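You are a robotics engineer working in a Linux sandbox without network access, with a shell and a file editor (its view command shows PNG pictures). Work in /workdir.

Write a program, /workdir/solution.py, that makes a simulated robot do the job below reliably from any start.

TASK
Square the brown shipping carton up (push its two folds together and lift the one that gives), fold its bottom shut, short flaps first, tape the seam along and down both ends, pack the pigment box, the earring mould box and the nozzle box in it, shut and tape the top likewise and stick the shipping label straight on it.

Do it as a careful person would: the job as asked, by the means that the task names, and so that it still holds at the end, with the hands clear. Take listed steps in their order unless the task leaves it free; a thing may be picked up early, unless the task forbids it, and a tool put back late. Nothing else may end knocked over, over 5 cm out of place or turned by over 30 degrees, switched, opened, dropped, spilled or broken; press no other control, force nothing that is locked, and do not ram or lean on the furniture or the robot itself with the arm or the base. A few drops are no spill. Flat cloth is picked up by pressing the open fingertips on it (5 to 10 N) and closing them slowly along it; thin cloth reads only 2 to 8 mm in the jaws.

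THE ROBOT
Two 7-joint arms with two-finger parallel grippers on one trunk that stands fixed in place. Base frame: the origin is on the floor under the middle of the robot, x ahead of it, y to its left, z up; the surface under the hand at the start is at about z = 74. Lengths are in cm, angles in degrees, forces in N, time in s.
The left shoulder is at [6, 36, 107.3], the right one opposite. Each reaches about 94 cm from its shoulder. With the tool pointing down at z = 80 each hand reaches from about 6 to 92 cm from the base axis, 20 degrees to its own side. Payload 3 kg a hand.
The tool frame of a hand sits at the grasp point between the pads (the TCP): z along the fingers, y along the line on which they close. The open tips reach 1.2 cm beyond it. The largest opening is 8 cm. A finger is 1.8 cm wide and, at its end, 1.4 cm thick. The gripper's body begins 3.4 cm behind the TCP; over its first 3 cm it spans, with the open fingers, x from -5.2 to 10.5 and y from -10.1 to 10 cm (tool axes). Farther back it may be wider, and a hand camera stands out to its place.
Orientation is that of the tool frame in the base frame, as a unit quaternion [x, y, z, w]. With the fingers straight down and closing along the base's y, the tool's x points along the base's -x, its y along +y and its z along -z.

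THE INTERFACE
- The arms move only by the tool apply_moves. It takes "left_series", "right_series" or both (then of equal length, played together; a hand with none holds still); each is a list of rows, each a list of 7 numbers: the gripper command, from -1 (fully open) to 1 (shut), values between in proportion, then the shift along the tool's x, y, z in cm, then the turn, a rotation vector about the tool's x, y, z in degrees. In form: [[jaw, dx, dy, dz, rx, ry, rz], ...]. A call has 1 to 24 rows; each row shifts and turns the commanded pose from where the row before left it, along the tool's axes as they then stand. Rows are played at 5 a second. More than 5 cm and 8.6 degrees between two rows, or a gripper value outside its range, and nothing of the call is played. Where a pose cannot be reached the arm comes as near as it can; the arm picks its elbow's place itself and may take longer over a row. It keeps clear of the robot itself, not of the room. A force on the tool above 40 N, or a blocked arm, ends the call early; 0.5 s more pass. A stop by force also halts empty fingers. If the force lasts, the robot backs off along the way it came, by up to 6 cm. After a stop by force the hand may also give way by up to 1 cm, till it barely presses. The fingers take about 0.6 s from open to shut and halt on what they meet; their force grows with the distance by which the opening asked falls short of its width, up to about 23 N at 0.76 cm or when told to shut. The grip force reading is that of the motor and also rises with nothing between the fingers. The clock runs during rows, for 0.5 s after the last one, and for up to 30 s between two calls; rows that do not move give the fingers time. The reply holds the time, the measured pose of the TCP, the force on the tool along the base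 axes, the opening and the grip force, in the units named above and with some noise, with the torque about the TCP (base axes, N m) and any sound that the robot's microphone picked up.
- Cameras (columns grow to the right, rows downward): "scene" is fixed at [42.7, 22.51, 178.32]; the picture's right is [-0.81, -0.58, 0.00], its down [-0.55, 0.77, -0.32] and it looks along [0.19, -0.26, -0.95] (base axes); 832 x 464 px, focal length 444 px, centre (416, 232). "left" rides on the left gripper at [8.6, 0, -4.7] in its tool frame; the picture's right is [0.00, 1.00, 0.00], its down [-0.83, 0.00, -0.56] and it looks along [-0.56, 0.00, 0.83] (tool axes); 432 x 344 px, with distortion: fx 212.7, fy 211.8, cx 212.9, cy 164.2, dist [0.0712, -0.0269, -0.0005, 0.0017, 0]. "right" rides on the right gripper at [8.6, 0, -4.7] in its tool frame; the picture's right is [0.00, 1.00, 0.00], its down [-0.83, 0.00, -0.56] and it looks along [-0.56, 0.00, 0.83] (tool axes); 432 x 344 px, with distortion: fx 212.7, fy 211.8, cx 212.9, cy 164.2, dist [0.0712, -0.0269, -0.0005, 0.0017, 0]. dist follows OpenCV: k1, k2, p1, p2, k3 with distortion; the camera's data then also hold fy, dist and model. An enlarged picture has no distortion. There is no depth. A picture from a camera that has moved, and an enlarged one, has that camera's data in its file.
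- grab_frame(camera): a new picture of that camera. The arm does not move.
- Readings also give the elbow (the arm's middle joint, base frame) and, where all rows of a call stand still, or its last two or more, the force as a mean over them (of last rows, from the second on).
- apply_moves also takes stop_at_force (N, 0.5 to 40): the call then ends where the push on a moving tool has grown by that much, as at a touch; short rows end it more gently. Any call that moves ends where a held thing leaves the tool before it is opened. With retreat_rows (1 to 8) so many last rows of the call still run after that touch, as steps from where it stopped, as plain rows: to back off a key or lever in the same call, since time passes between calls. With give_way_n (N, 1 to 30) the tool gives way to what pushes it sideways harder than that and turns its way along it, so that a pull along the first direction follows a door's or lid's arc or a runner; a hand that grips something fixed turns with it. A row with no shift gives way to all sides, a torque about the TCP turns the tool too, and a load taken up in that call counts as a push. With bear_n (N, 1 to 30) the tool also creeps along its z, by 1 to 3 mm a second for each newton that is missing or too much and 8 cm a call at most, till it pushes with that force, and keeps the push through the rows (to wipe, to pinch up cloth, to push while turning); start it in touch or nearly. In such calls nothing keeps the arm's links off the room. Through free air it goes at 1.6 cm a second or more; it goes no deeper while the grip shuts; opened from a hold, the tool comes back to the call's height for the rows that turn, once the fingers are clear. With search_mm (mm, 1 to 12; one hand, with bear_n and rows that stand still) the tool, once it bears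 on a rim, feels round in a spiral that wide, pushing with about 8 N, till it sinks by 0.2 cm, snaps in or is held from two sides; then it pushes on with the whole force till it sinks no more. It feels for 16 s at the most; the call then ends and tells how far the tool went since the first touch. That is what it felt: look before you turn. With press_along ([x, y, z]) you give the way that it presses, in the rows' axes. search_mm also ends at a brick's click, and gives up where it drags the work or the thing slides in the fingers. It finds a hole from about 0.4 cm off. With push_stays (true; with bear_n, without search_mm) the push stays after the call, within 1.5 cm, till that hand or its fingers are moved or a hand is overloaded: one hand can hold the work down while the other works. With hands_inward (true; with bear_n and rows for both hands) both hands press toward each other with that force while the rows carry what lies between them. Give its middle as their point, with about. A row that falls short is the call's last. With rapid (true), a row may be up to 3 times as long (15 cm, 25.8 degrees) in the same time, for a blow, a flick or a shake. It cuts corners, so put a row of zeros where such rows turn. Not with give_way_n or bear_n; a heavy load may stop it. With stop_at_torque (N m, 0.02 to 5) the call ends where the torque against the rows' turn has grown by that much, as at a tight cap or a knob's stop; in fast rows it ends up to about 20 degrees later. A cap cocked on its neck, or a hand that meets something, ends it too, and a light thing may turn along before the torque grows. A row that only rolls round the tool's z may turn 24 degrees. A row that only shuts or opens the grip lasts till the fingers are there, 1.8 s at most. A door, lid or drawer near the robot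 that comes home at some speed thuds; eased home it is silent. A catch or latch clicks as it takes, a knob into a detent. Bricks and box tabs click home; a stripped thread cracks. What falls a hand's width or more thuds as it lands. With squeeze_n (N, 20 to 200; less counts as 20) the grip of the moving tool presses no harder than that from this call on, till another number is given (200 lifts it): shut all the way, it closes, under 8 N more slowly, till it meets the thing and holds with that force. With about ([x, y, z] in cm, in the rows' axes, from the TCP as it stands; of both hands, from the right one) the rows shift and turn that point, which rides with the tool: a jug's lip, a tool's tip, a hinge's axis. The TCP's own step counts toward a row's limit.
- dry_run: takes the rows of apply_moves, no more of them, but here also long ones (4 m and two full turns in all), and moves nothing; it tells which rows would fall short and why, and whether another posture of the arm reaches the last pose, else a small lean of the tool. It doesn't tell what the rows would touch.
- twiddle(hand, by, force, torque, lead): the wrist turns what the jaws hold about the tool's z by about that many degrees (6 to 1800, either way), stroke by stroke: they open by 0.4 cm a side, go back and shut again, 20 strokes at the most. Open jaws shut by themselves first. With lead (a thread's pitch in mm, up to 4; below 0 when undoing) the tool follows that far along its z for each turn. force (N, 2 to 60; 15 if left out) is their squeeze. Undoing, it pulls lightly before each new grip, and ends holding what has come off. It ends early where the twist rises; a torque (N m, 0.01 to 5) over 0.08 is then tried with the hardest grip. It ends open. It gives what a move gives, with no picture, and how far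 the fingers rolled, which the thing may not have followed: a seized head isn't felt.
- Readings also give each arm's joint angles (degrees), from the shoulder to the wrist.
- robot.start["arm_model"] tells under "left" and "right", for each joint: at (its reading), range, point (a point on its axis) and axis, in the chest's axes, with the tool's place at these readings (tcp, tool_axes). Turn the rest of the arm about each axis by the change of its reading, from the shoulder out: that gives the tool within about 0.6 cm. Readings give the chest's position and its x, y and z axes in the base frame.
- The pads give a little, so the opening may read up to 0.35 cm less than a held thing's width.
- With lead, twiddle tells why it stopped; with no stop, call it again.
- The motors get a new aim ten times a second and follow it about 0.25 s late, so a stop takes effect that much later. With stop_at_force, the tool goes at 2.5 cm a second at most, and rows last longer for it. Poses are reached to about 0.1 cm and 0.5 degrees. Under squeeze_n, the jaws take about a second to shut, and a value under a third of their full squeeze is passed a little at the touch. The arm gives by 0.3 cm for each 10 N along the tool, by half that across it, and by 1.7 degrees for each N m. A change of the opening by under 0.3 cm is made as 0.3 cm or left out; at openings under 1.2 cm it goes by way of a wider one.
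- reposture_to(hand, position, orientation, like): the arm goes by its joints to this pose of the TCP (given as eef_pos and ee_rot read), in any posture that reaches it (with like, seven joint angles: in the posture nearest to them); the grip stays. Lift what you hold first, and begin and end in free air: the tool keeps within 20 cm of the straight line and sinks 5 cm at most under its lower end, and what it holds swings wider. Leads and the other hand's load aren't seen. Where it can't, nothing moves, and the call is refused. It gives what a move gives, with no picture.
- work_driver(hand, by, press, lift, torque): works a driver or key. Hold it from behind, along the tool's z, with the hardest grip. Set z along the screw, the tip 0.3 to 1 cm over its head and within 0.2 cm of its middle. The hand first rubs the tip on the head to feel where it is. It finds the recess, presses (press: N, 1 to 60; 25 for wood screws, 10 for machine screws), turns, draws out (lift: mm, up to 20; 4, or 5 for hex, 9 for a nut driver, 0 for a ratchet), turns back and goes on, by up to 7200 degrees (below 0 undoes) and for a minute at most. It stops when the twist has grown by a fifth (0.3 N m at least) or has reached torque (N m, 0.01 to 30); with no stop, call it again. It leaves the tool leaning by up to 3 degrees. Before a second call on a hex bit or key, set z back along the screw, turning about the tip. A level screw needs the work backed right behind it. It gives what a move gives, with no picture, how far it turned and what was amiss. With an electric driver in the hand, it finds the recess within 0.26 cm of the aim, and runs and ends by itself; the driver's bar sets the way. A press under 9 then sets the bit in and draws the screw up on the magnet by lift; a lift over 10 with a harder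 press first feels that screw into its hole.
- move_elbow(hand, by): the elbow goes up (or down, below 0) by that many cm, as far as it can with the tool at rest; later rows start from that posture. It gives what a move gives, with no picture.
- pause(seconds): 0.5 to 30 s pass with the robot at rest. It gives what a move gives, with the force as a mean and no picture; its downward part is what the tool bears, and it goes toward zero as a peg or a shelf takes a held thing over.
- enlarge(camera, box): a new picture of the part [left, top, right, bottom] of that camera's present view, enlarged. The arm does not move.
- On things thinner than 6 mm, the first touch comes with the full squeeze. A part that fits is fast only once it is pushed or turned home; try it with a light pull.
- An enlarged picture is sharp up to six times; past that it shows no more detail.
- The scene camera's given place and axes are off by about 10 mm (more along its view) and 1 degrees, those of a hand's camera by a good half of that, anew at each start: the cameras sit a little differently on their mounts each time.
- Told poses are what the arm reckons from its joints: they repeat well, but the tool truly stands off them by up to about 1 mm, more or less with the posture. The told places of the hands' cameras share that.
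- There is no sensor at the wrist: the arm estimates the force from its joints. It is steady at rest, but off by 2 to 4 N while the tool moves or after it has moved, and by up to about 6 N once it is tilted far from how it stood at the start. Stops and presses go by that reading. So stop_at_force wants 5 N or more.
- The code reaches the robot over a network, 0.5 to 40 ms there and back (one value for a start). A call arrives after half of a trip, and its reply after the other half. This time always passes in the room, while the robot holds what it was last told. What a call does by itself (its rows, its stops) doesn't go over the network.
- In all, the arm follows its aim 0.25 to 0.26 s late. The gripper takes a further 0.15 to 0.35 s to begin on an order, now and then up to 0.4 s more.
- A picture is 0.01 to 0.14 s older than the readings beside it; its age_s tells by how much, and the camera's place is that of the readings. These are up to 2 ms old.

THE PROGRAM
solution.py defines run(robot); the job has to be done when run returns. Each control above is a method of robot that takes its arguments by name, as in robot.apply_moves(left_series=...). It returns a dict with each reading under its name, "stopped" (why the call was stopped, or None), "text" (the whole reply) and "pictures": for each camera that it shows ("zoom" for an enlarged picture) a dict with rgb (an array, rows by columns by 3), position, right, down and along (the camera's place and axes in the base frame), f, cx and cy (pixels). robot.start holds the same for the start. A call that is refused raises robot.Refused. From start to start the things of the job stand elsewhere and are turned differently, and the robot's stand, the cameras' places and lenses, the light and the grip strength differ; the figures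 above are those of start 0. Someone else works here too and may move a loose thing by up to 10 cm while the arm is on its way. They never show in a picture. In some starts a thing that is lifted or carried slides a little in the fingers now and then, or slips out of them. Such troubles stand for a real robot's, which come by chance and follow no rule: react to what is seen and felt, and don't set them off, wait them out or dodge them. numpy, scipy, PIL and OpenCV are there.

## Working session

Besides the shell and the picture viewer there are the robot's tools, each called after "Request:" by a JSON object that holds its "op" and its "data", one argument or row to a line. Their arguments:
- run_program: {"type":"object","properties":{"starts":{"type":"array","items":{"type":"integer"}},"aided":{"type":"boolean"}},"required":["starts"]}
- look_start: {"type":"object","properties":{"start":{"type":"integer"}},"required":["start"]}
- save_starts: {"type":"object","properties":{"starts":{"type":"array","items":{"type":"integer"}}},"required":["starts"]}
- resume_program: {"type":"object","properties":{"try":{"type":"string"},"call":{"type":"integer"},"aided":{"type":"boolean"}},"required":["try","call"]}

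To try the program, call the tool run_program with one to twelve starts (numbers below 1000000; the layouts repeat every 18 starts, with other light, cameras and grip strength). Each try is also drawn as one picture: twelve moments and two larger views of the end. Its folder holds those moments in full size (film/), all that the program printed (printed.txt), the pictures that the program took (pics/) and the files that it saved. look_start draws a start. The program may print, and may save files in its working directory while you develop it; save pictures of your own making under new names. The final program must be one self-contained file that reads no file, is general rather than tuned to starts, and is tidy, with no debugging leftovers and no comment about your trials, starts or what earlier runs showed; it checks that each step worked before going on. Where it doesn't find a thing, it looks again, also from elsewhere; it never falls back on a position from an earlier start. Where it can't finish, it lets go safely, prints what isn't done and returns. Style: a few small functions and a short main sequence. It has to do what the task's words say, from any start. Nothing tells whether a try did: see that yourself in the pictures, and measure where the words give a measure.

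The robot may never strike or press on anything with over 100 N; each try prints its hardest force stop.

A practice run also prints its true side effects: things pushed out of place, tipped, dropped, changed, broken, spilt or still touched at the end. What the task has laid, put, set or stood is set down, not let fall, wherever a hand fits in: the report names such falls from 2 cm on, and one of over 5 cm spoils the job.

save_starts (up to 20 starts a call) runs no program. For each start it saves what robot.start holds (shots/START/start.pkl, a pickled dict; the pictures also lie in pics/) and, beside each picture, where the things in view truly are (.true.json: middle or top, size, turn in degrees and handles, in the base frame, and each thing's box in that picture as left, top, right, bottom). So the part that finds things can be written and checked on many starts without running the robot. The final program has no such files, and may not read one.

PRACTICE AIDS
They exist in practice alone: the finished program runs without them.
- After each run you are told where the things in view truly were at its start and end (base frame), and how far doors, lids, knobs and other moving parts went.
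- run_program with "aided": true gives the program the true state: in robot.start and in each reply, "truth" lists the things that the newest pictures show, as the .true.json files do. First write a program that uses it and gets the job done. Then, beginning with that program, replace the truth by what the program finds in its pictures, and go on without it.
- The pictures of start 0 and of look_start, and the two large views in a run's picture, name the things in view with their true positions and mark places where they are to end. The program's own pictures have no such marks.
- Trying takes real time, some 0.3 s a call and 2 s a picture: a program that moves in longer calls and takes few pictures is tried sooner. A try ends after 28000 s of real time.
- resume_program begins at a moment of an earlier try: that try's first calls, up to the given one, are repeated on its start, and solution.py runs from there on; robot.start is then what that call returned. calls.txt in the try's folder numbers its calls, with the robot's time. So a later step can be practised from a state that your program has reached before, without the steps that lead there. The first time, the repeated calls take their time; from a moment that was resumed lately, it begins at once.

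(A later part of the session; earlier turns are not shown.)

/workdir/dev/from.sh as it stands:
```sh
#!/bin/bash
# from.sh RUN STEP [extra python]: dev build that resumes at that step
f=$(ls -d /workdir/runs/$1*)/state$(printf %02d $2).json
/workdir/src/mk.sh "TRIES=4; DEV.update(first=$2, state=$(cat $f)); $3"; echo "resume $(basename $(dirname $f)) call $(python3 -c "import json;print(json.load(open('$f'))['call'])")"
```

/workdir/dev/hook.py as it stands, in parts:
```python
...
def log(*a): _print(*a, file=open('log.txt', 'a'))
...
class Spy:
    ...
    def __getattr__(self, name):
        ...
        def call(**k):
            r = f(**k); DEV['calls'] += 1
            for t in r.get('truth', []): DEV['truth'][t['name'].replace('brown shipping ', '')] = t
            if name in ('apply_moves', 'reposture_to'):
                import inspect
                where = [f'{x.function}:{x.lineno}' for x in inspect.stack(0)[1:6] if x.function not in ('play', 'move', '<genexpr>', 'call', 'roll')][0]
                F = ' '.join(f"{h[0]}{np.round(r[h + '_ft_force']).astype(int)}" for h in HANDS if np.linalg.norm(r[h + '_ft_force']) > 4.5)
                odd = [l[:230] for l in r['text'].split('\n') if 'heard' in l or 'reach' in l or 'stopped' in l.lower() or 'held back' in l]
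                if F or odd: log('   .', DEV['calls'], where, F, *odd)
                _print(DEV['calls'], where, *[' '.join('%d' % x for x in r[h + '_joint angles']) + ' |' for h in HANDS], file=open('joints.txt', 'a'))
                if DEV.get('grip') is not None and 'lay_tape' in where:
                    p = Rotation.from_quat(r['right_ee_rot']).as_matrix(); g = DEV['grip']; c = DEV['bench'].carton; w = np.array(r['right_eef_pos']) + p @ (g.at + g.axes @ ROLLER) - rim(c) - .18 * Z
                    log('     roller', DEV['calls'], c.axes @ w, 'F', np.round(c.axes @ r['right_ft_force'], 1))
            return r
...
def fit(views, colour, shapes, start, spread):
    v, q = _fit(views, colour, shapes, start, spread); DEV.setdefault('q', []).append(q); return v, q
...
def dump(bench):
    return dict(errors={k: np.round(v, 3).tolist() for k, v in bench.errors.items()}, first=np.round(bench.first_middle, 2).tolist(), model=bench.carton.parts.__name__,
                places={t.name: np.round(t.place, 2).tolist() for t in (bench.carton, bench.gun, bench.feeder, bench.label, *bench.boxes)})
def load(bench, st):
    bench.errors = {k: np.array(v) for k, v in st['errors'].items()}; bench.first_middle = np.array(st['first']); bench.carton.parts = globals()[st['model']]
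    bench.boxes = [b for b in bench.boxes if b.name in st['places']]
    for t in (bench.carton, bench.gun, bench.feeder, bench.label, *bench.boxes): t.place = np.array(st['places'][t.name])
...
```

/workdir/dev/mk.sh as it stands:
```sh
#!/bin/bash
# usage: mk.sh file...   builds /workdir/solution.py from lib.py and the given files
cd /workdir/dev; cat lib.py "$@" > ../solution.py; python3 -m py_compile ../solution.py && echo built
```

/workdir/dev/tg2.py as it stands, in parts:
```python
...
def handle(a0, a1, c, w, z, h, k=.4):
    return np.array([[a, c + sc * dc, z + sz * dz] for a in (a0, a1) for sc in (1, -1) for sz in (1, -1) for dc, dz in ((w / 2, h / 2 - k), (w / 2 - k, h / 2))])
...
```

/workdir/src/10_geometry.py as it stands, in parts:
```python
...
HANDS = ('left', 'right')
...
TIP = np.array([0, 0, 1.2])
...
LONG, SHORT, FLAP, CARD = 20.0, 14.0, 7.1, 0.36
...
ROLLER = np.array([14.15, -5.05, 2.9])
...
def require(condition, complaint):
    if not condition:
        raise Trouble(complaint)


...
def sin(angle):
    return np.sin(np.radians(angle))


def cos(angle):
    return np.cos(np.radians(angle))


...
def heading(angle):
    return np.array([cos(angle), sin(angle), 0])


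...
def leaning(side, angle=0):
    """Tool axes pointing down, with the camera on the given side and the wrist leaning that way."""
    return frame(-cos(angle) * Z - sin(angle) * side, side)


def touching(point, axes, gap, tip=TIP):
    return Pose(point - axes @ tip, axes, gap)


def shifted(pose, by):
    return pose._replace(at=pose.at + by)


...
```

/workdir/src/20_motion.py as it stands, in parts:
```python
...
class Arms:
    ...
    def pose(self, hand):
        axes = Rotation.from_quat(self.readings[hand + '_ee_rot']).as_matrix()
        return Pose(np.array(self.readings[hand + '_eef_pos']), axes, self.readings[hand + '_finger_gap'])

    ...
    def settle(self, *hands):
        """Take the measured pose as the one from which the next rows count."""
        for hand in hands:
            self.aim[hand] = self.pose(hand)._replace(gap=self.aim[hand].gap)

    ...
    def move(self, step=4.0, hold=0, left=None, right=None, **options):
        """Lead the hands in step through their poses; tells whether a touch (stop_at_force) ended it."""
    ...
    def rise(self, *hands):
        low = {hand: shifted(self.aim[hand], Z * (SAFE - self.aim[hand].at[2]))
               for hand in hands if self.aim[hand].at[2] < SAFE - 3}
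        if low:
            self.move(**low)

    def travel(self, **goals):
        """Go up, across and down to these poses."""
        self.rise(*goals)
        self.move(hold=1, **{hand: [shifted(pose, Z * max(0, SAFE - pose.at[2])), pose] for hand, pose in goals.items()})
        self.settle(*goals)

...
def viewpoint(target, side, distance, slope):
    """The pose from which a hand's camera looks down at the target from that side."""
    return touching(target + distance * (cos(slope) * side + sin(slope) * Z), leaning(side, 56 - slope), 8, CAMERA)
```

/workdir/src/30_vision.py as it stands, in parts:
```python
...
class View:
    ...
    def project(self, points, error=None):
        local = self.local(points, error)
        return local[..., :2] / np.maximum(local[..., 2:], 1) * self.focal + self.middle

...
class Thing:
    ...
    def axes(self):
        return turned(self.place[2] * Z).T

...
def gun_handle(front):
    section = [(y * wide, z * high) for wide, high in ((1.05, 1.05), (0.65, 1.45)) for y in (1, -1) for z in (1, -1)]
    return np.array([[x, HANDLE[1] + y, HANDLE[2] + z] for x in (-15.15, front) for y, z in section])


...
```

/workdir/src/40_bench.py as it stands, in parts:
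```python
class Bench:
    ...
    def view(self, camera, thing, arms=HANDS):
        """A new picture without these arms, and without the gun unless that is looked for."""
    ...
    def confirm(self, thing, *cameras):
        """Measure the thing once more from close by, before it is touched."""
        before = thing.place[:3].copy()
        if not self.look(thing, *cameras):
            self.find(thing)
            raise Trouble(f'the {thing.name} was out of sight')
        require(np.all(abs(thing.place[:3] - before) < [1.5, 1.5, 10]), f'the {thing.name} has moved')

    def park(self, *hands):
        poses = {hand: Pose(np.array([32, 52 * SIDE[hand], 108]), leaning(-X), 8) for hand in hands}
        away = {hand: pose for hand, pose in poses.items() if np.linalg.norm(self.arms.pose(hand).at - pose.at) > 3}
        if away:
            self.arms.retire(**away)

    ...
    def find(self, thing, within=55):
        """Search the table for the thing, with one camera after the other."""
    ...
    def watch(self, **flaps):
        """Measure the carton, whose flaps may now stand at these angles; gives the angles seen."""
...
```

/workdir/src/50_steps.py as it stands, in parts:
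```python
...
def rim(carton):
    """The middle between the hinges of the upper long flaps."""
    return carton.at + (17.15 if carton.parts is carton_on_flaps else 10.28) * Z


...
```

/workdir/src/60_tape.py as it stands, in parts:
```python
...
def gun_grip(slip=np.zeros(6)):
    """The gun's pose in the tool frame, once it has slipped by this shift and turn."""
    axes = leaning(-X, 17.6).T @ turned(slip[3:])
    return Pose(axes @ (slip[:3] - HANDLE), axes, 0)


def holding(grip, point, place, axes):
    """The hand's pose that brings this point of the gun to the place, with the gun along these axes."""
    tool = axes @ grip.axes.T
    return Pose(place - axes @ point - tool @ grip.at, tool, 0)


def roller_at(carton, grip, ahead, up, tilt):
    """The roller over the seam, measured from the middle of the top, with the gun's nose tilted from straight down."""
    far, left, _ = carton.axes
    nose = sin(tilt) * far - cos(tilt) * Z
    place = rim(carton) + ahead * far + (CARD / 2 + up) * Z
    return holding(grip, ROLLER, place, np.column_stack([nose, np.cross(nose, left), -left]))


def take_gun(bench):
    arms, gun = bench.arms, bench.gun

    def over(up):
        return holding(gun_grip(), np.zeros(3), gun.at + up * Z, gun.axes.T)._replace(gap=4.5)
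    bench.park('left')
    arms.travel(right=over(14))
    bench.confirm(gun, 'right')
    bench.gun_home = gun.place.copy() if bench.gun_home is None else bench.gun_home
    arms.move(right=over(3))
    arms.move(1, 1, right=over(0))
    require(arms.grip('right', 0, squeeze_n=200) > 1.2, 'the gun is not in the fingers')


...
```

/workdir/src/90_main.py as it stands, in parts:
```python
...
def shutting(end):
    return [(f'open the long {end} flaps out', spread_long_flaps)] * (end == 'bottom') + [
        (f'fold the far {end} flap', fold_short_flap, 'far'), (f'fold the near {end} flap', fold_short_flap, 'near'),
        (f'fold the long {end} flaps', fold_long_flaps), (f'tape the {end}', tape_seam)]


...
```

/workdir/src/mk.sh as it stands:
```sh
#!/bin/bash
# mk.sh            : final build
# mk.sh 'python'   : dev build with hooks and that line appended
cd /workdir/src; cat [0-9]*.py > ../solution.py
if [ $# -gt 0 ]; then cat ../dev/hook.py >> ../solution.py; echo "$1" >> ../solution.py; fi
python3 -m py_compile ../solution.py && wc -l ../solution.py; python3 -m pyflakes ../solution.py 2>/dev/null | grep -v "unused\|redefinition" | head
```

```bash
cd /workdir; ls runs | tail -8; cat runs/070_start4/log.txt | cut -c1-220
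```

```text
065_start24
065_start33
065_start43
066_start4
067_start4
068_start4
069_start4
070_start4
== 8 tape the bottom call 159 t 265
  L1 tape gu q0.96 [68 18 -4] err [0.04 0.03 0.04] 
   . 167 rise:230  stopped in row 5 (right hand): the held thing left the tool; the commanded pose is now the measured one
Trying to tape the bottom: a move was stopped: stopped in row 5 (right hand): the held thing left the tool; the commanded pose is now the measured one
  L2 carton q0.82 [ 59 -17  20  88  52  81  51  78] err [-0.05 -0.24 -0.26] BBF=50 BW=91 FBF=50 LBF=88 LW=89 RBF=88 RW=89
  L3 tape gu q0.77 [69 15 12] err [ 0.04 -0.02  0.12] 
Trying to tape the bottom: the tape gun has moved
  L4 carton q0.83 [ 59 -17  20  88  52  83  51  79] err [-0.05 -0.25 -0.27] BBF=50 BW=91 FBF=50 LBF=88 LW=89 RBF=88 RW=89
  L5 tape gu q0.93 [69 15 12] err [ 0.04  0.03 -0.25] 
   . 200 tape_seam:930 r[-1  1 -5]
   . 201 measure_grip:858 r[-2  1 -4]
   . 203 measure_grip:858 r[-2  2 -5]
  L6 grip q0.70 roller [-17.38  -3.28   5.51] true [-17.37  -3.36   5.52]
   . 205 lay_tape:884 r[-2  2 -5]
     roller 205 [14.02  0.03  8.1 ] F [-1.   2.4 -5. ]
  L7 carton q0.80 [ 60 -17  20  90  51  89  53  75] err [ 0.12 -0.17 -0.43] BBF=50 BW=91 FBF=50 LBF=88 LW=89 RBF=88 RW=89
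   . 208 lay_tape:886 r[-2  1 -4]
     roller 208 [13.44  0.03 -4.33] F [-1.6  1.6 -4.4]
   . 209 lay_tape:888 r[-1  2 -5]
     roller 209 [13.43  0.07 -4.32] F [-0.4  2.1 -5.2]
   . 210 lay_tape:889 l[ 0  1 20] r[-2  1 -5]
     roller 210 [13.44  0.06 -4.3 ] F [-1.4  1.9 -5. ]
   . 211 lay_tape:891 l[ 0  1 20] r[ 4  2 -5] heard: rip
     roller 211 [11.4  -0.02 -4.17] F [ 4.5  0.7 -4.7]
   . 212 lay_tape:892 l[ 0  1 20] r[ 4  2 -4] heard: rip
     roller 212 [11.4  -0.01 -0.98] F [ 4.2  0.3 -3.9]
   . 213 lay_tape:894 l[ 1  1 20] r[0 2 6] heard: rip, rip
     roller 213 [6.25 0.13 1.22] F [1.  1.6 5.5]
   . 214 lay_tape:895 r[0 2 6]
     roller 214 [6.2  0.14 1.23] F [0.5 1.8 6.4]
   . 215 lay_tape:896 r[0 1 7]
     roller 215 [6.2  0.12 1.23] F [-0.1  1.3  7.1]
   . 216 lay_tape:897 l[-3  0 24] r[0 0 6]
     roller 216 [ 6.19 -0.    1.21] F [ 0.2 -0.3  5.9]
   . 217 lay_tape:898 l[-3  0 24] r[2 1 7] heard: rip
     roller 217 [3.22 0.1  1.2 ] F [1.8 0.3 6.6]
   . 218 lay_tape:899 l[-3  0 24] heard: rip, rip
     roller 218 [-2.62  0.09  1.17] F [ 1.2 -0.6  1. ]
   . 219 lay_tape:900 l[-3  0 24] heard: rip, rip
     roller 219 [-9.46 -0.01  1.09] F [-2.9  0.1  1. ]
   . 220 lay_tape:901 l[ 0  1 24] r[-17  -4  16] heard: rip
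     roller 220 [-11.75  -0.01  -0.97] F [-17.6   1.7  15.6]
   . 221 lay_tape:902 l[10  5 22] r[-23  -9  18]
     roller 221 [-11.08   0.    -0.95] F [-24.7  -1.   18.3]
   . 222 lay_tape:903 l[2 2 6] r[-4 -1 -2] stopped in row 3 (right hand): the force on the tool passed its limit at 45 N (the readings are from after the stop); the commanded pose is now the measured one
     roller 222 [-10.95  -0.02  -0.94] F [-4.3  0.4 -2.4]
   . 226 put_gun_back:919 r[-3  0 -4] heard: snap
Trying to tape the bottom: a move was stopped: stopped in row 3 (right hand): the force on the tool passed its limit at 45 N (the readings are from after the stop); the commanded pose is now the measured one
  L8 carton q0.87 [ 60 -16  20  88  80  89  76  86] err [-0.13 -0.29 -0.72] BBF=90 BW=91 FBF=90 LBF=90 LW=89 RBF=90 RW=89
  L9 tape gu q0.94 [68 18 -4] err [0.04 0.02 0.04] 
   . 246 rise:230 r[ 0 -1 -6]
   . 247 tape_seam:930 r[-1  0 -6]
   . 248 measure_grip:858 r[-1  1 -6]
   . 250 measure_grip:858 r[-2  1 -5]
  L10 grip q0.70 roller [-17.46  -3.28   5.53] true [-17.32  -3.25   5.67]
   . 252 lay_tape:884 r[-2  1 -6]
     roller 252 [14.   -0.05  8.18] F [-1.3  1.2 -6.3]
  L11 carton q0.85 [ 60 -16  20  90  88  89  83  86] err [ 0.06 -0.1  -1.23] BBF=90 BW=91 FBF=90 LBF=90 LW=89 RBF=90 RW=89
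   . 255 lay_tape:886 r[-2  0 -5]
     roller 255 [13.52 -0.13 -4.18] F [-1.9  0.9 -4.7]
     roller 256 [13.52  0.   -4.17] F [ 0.6  1.5 -4. ]
   . 257 lay_tape:889 l[ 0  1 16] r[ 0 -1 -4]
     roller 257 [13.49  0.01 -4.15] F [-0.3 -0.9 -4.4]
   . 258 lay_tape:891 l[ 0  1 17] r[ 6  1 -7] heard: rip
     roller 258 [11.36  0.09 -4.18] F [ 6.1 -0.7 -7. ]
   . 259 lay_tape:892 l[ 0  1 17] r[ 2  1 -7] heard: rip
     roller 259 [11.35  0.04 -0.93] F [ 1.6  0.2 -7.1]
   . 260 lay_tape:894 l[ 0  1 16] r[1 2 5] heard: rip, rip
     roller 260 [6.1  0.2  1.16] F [1.2 1.2 5.3]
   . 261 lay_tape:895 r[0 2 6]
     roller 261 [6.05 0.25 1.16] F [0.9 1.9 6.3]
   . 262 lay_tape:896 r[0 2 7]
     roller 262 [6.03 0.2  1.16] F [0.5 1.9 6.8]
   . 263 lay_tape:897 l[-2  2 23] r[0 0 5]
     roller 263 [6.   0.15 1.16] F [0.2 0.2 5. ]
   . 264 lay_tape:898 l[-2  2 23] heard: rip
     roller 264 [3.08 0.22 1.17] F [1.3 0.5 2. ]
   . 265 lay_tape:899 l[-2  2 23] heard: rip, rip
     roller 265 [-2.79  0.11  1.09] F [-0.1  1.7  1.8]
   . 266 lay_tape:900 l[-2  2 23] heard: rip, rip
     roller 266 [-9.55  0.19  1.05] F [-1.9  0.5 -0.2]
   . 267 lay_tape:901 l[-3  2 23] r[-2  1 -5]
     roller 267 [-11.92   0.18  -1.94] F [-1.6  1.3 -4.7]
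   . 268 lay_tape:902 l[ 0  2 22] r[-10  -2  -2] heard: rip
     roller 268 [-11.63   0.17  -2.22] F [-10.4   1.4  -2.1]
   . 269 lay_tape:903 l[ 0  2 22] r[-9 -2 -2] heard: rip
     roller 269 [-11.61   0.27  -5.63] F [-9.7  0.9 -2.5]
   . 270 lay_tape:907 l[ 1  2 22] r[-10  -4  -4]
     roller 270 [-11.53   0.21  -5.59] F [-10.4  -0.2  -3.6]
   . 271 lay_tape:907 l[ 1  1 22] r[-9 -3 -4]
     roller 271 [-11.51   0.26  -5.55] F [-9.6  0.4 -4.3]
   . 272 lay_tape:907 l[ 1  1 22] r[-10  -2  -5] heard: snap
     roller 272 [-11.54   0.22  -5.52] F [-9.8  1.6 -5.4]
   . 273 lay_tape:909 l[ 0  1 23] r[-1  1 -6]
     roller 273 [-15.96   0.14   2.97] F [-1.1  1.1 -5.7]
   . 274 rise:230 r[-3  0 -5]
   . 275 travel:235 r[-2  1 -4]
   . 276 reposture:241 r[-1  0 -5]
   . 277 put_gun_back:919  heard: thud stopped in row 21 (right hand): the held thing left the tool; the commanded pose is now the measured one
Trying to tape the bottom: a move was stopped: stopped in row 21 (right hand): the held thing left the tool; the commanded pose is now the measured one
FAILED tape the bottom
```

```bash
cd /workdir && ls runs/070_start4 runs/070_start4/film; sed -n 160,172p runs/070_start4/calls.txt | cut -c1-300; sed -n 272,282p runs/070_start4/calls.txt | cut -c1-400; cat runs/070_start4/printed.txt | tail -20
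```

```text
runs/070_start4:
L001.jpg
L002.jpg
L003.jpg
L004.jpg
L005.jpg
L006.jpg
L007.jpg
L008.jpg
L009.jpg
L010.jpg
L011.jpg
calls.txt
film
film.png
joints.txt
log.txt
pics
printed.txt
solution.py
state08.json

runs/070_start4/film:
00_265s.png
01_280s.png
02_294s.png
03_314s.png
04_322s.png
05_351s.png
06_371s.png
07_417s.png
08_420s.png
09_450s.png
10_477s.png
11_520s.png
160 269.3 s apply_moves
161 270.4 s reposture_to
162 274.9 s apply_moves
163 274.9 s grab_frame
164 276.2 s apply_moves
165 277.5 s apply_moves
166 279.6 s apply_moves
167 280.9 s apply_moves
168 281.8 s apply_moves
169 282.9 s apply_moves
170 287.6 s apply_moves
171 289.5 s reposture_to
172 293.2 s apply_moves
272 493.7 s apply_moves
273 496.4 s apply_moves
274 497.7 s apply_moves
275 502.2 s apply_moves
276 503.5 s reposture_to
277 508.3 s apply_moves
278 509.2 s apply_moves
279 510.7 s apply_moves
280 515.4 s apply_moves
281 516.6 s reposture_to
282 517.5 s apply_moves
Trying to tape the bottom: a move was stopped: stopped in row 5 (right hand): the held thing left the tool; the commanded pose is now the measured one
Trying to tape the bottom: the tape gun has moved
Trying to tape the bottom: a move was stopped: stopped in row 3 (right hand): the force on the tool passed its limit at 45 N (the readings are from after the stop); the commanded pose is now the measured one
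Trying to tape the bottom: a move was stopped: stopped in row 21 (right hand): the held thing left the tool; the commanded pose is now the measured one
FAILED tape the bottom
```

View /workdir/runs/070_start4/film.png

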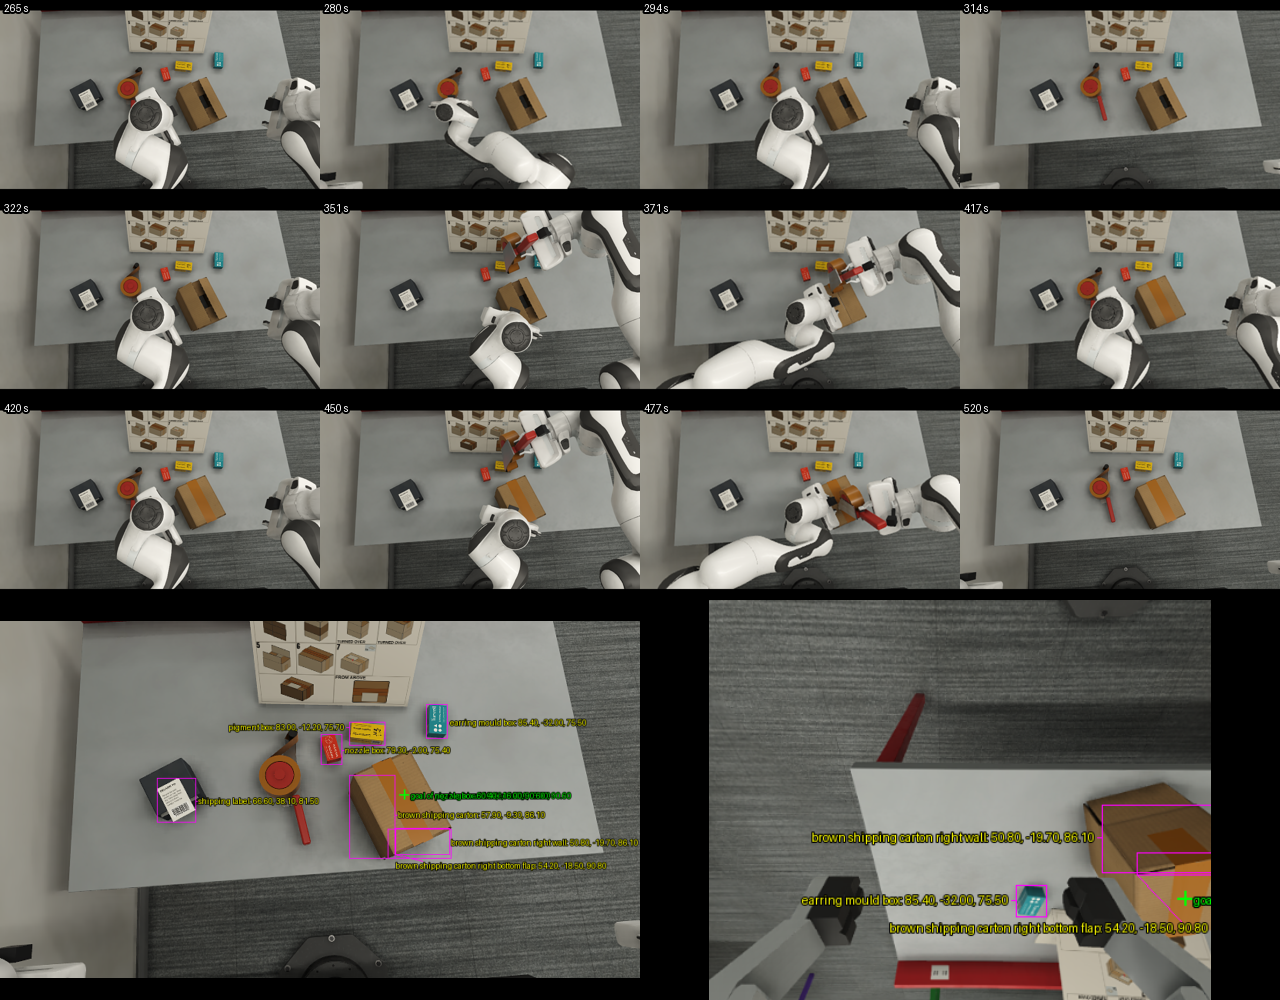

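```bash
cd /workdir && python3 - <<'E'
import re
p='src/60_tape.py'; s=open(p).read()
a=s.index('def take_gun'); 
s=s[:a]+'''def over_gun(gun, grip, up):
    return holding(grip, np.zeros(3), gun.at + up * Z, gun.axes.T)


def take_gun(bench):
    arms, gun = bench.arms, bench.gun
    bench.find(gun)
    arms.travel(right=over_gun(gun, gun_grip(), 14)._replace(gap=4.5))
    bench.confirm(gun, 'right')
    bench.gun_home = gun.place.copy() if bench.gun_home is None else bench.gun_home
    arms.move(right=over_gun(gun, gun_grip(), 3)._replace(gap=4.5))
    arms.move(1, 1, right=over_gun(gun, gun_grip(), 0)._replace(gap=4.5))
    require(arms.grip('right', 0, squeeze_n=200) > 1.2, 'the gun is not in the fingers')


def lay_gun_down(bench, grip):
    arms, gun = bench.arms, bench.gun
    gun.place = bench.gun_home.copy()
    arms.move(2, right=shifted(arms.aim['right'], 8 * Z))
    bench.park('left')
    arms.move(right=[over_gun(gun, grip, 32), over_gun(gun, grip, 2)])
    arms.move(0.5, 2, right=over_gun(gun, grip, 0))
    arms.grip('right', 4.5)


def measure_grip(bench):
    """How the gun really sits in the right hand, from two views of its handle."""
    hand, views = bench.arms.pose('right'), []
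    for turn in (75, 115):
        bench.arms.move(hold=2, left=viewpoint(hand.at + 2 * Z, heading(bench.carton.place[2] + turn), 29, 18))
        views.append(bench.view('left', bench.gun, ['left']))

    def shapes(slip, view):
        grip = gun_grip(slip)
        return [view.project(hand.at + (grip.at + gun_handle(-4.05) @ grip.axes.T) @ hand.axes.T)]
    slip, quality = fit(views, 'red', shapes, np.zeros(6), [1, 0.02, 0.15, 0.1, 0.5, 0.1])
    require(quality > 0.5, 'the gun is not seen in the hand')
    return gun_grip(slip)


def lay_tape(bench, grip):
    """Roll the tape up the far wall, along the seam and down the near wall, and tear it off.

    The arm gives where the roller presses, so its reading tells where the wall and the top really are.
    """
    arms, carton = bench.arms, bench.carton

    def top(ahead, aside, up):
        return rim(carton) + np.array([ahead, aside, CARD / 2 + up]) @ carton.axes

    def roll(step, *stations):
        arms.move(step, 2, right=[roller_at(carton, grip, *station) for station in stations])
        hand = arms.pose('right')
        return carton.axes @ (hand.at + hand.axes @ (grip.at + grip.axes @ ROLLER) - top(0, 0, 0))

    def on_seam(aside, up):
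        return touching(top(-5.2, aside, up), leaning(heading(carton.place[2] + 135), 15), 7.2)

    def on_edge(aside, up):
        return touching(top(0, aside, up), leaning(carton.axes[1], 38), 5.2, TIP + 0.9 * X)
    arms.move(left=on_seam(12, 14))
    bench.confirm(carton, 'left', 'scene')
    roll(3, (13.5, -4.3, 10))
    arms.settle('right')
    arms.move(left=[on_seam(0, 12), on_seam(0, 6)])
    arms.move(0.7, 2, left=on_seam(0, -0.7))
    arms.sounds.clear()
    carton.place[:2] += (roll(0.5, (10.7, -4.3, 10))[0] - 11.4) * carton.axes[0, :2]
    roll(0.5, (10.7, -4.3, 10), (10.7, -1, 10))
    require('rip' in arms.sounds, 'the tape did not take')
    height = roll(0.5, *[(10.2 + 0.5 * cos(angle), sin(angle) - 0.2, 10) for angle in (0, 30, 60, 90)], (6, 0.8, 10))[2]
    grip = shifted(grip, (height - 1.2) * grip.axes[:, 0])
    arms.move(1, left=on_seam(0, 1))
    arms.move(left=[shifted(on_seam(8, 6), -3 * carton.axes[0]), on_edge(14, 6), on_edge(5.8, 3)])
    arms.move(0.7, 2, left=on_edge(5.8, -0.9))
    roll(1, (3, 0.8, 10), (-3, 0.8, 30), (-9.7, 0.8, 54))
    height = roll(0.3, (-10.5, 0.9, 54), (-11.6, 0.7, 54), (-12.3, 0, 54), (-12.4, -1.5, 54))[2]
    require(height < -1.2, 'the roller is caught on the rim')
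    wall = roll(0.3, (-11, -1.5, 54))[0] + 0.5
    roll(0.4, (wall, -1.5, 54), (wall, -5.2, 54))
    require('snap' not in arms.sounds, 'the tape tore too soon')
    for tilt in range(50, 29, -4):
        if 'snap' not in arms.sounds:
            roll(0.5, (wall, -5.2, tilt))
    require('snap' in arms.sounds, 'the tape did not tear off')
    roll(1.5, (-13.5, -5.2, 38), (-16, 0, 30))


def tape_seam(bench):
    arms, grip = bench.arms, gun_grip()
    take_gun(bench)
    try:
        arms.rise('right')
        arms.move(3, 2, right=roller_at(bench.carton, grip, 14, 8, 10))
        grip = measure_grip(bench)
        lay_tape(bench, grip)
    finally:
        with contextlib.suppress(Trouble):
            require(arms.pose('right').gap > 1.2, 'the gun has dropped')
            lay_gun_down(bench, grip)
    require(min(bench.watch(left=89, right=89, far=89, near=89)[:2]) > 65, 'the tape does not hold the flaps')


def put_gun_back(bench):
    """See that the gun lies where it was taken from."""
    def at_home():
        bench.find(bench.gun)
        return np.all(abs(bench.gun.place - bench.gun_home) < [2.5, 2.5, 15])
    if not at_home():
        take_gun(bench)
        lay_gun_down(bench, gun_grip())
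        require(at_home(), 'the gun is not in its place')
    bench.gun_home = None
'''
open(p,'w').write(s)
p='src/90_main.py'; s=open(p).read()
s=s.replace("""(f'tape the {end}', tape_seam)]""","""(f'tape the {end}', tape_seam),
        ('put the tape gun back', put_gun_back)]""")
open(p,'w').write(s)
p='dev/hook.py'; s=open(p).read()
s=s.replace("""model=bench.carton.parts.__name__,""","""model=bench.carton.parts.__name__, home=None if bench.gun_home is None else bench.gun_home.tolist(),""")
s=s.replace("""    bench.boxes = [b for""","""    bench.gun_home = None if st.get('home') is None else np.array(st['home'])
    bench.boxes = [b for""")
s=s.replace("""                if F or odd: log(""","""                big = max(np.linalg.norm(r[h + '_ft_force']) for h in HANDS) > 27
                if 'lay_tape' in where or 'gun' in where or 'measure' in where or 'tape_seam' in where: F = F if big else ''
                if F or odd and odd != ['heard: rip'] and odd != ['heard: rip, rip']: log(""")
open(p,'w').write(s)
p='dev/from.sh'; s=open(p).read()
s=s.replace('state=$(cat $f))',"state=$(sed s/null/None/g $f))")
open(p,'w').write(s)
E
dev/from.sh 067 8
```

```text
1211 ../solution.py
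resume 067_start4 call 159
```

Request:
{"op": "resume_program", "data": {
  "try": "067_start4",
  "call": 159,
  "aided": true
}}

```text
start 4: the program ran to its end; ended at 814 s after 314 calls; force stops 1, the hardest at 57 N; side effects: earring mould box was let fall 4 cm into its place; picture: runs/071_start4/film.png
truly, at the start (base frame, cm): brown shipping carton middle [58.5, -15.3, 74.2], turned -77.0 degrees; pigment box middle [83.0, -12.2, 75.7], turned 79.0 degrees; brown shipping carton inside top [54.2, -16.3, 81.3], turned -77.0 degrees; earring mould box middle [85.4, -32.0, 75.5], turned -9.0 degrees; nozzle box middle [79.3, -2.0, 75.4], turned -169.0 degrees; shipping label middle [66.6, 38.1, 81.5], turned -64.0 degrees; brown shipping carton back bottom flap middle [53.1, -30.8, 75.1], turned to 0.0 degrees (shut 90.0, open 0.0); brown shipping carton back wall middle [61.6, -29.0, 75.1], turned to 178.0 degrees (shut 90.0, open 0.0); brown shipping carton back top flap middle [70.0, -27.1, 75.1], turned to 0.0 degrees (shut 90.0, open 0.0); brown shipping carton front bottom flap middle [50.1, -17.2, 74.2], turned to 0.0 degrees (shut 90.0, open 0.0); brown shipping carton left bottom flap middle [49.8, -14.2, 74.8], turned to 0.0 degrees (shut 90.0, open 0.0); brown shipping carton left wall middle [57.9, -12.4, 74.8], turned to 2.0 degrees (shut 90.0, open 0.0); red tape gun middle [68.0, 17.7, 76.9], turned -4.0 degrees; brown shipping carton front top flap middle [67.0, -13.4, 74.2], turned to 0.0 degrees (shut 90.0, open 0.0); brown shipping carton left top flap middle [65.9, -10.6, 74.8], turned to 0.0 degrees (shut 90.0, open 0.0); label feeder middle [69.8, 39.6, 77.7], turned -64.0 degrees
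truly, at the end (base frame, cm): brown shipping carton middle [59.0, -15.4, 79.2], turned 14.0 degrees; pigment box middle [57.2, -22.9, 76.5], turned 14.0 degrees; earring mould box middle [66.1, -20.7, 76.2], turned 13.0 degrees; nozzle box middle [65.9, -20.7, 79.1], turned -167.0 degrees; shipping label middle [66.6, 38.1, 81.5], turned -64.0 degrees; brown shipping carton back top flap middle [63.1, -30.9, 87.5], turned to -27.4 degrees (shut 90.0, open 0.0); brown shipping carton left top flap middle [54.4, -23.9, 84.2], turned to 84.8 degrees (shut 90.0, open 0.0)
truly, parts that move: brown shipping carton back bottom flap turns from 90 (shut) to 0 (open) degrees: 0 at the start, 0 to 90.4 on the way, 90 at the end; brown shipping carton back wall turns from 90 (shut) to 0 (open) degrees: 178 at the start, 91 to 178 on the way, 91.1 at the end; brown shipping carton back top flap turns from 90 (shut) to 0 (open) degrees: 0 at the start, -95.9 to 2.8 on the way, -27.4 at the end; brown shipping carton front bottom flap turns from 90 (shut) to 0 (open) degrees: 0 at the start, 0 to 90.3 on the way, 90 at the end; brown shipping carton left bottom flap turns from 90 (shut) to 0 (open) degrees: 0 at the start, 0 to 90 on the way, 89.7 at the end; brown shipping carton left wall turns from 90 (shut) to 0 (open) degrees: 2 at the start, 2 to 89 on the way, 88.9 at the end; brown shipping carton front top flap turns from 90 (shut) to 0 (open) degrees: 0 at the start, -95.7 to 72.5 on the way, 24.2 at the end; brown shipping carton left top flap turns from 90 (shut) to 0 (open) degrees: 0 at the start, -0.1 to 109.2 on the way, 84.8 at the end
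Trying to pack the pigment box: a move was stopped: stopped in row 6 (right hand): the held thing left the tool; the commanded pose is now the measured one
Trying to pack the pigment box: the pigment box has moved
Trying to fold the long top flaps: a hand could not get where it had to
While backing off: the left hand does not come free
Trying to fold the long top flaps: the left hand does not come free
While backing off: the left hand does not come free
Trying to fold the long top flaps: the left hand does not come free
Trying to fold the long top flaps: a move was stopped: stopped in row 16 (right hand): the force on the tool passed its limit at 57 N (the readings are from after the stop); the commanded pose is now the measured one
FAILED fold the long top flaps
```

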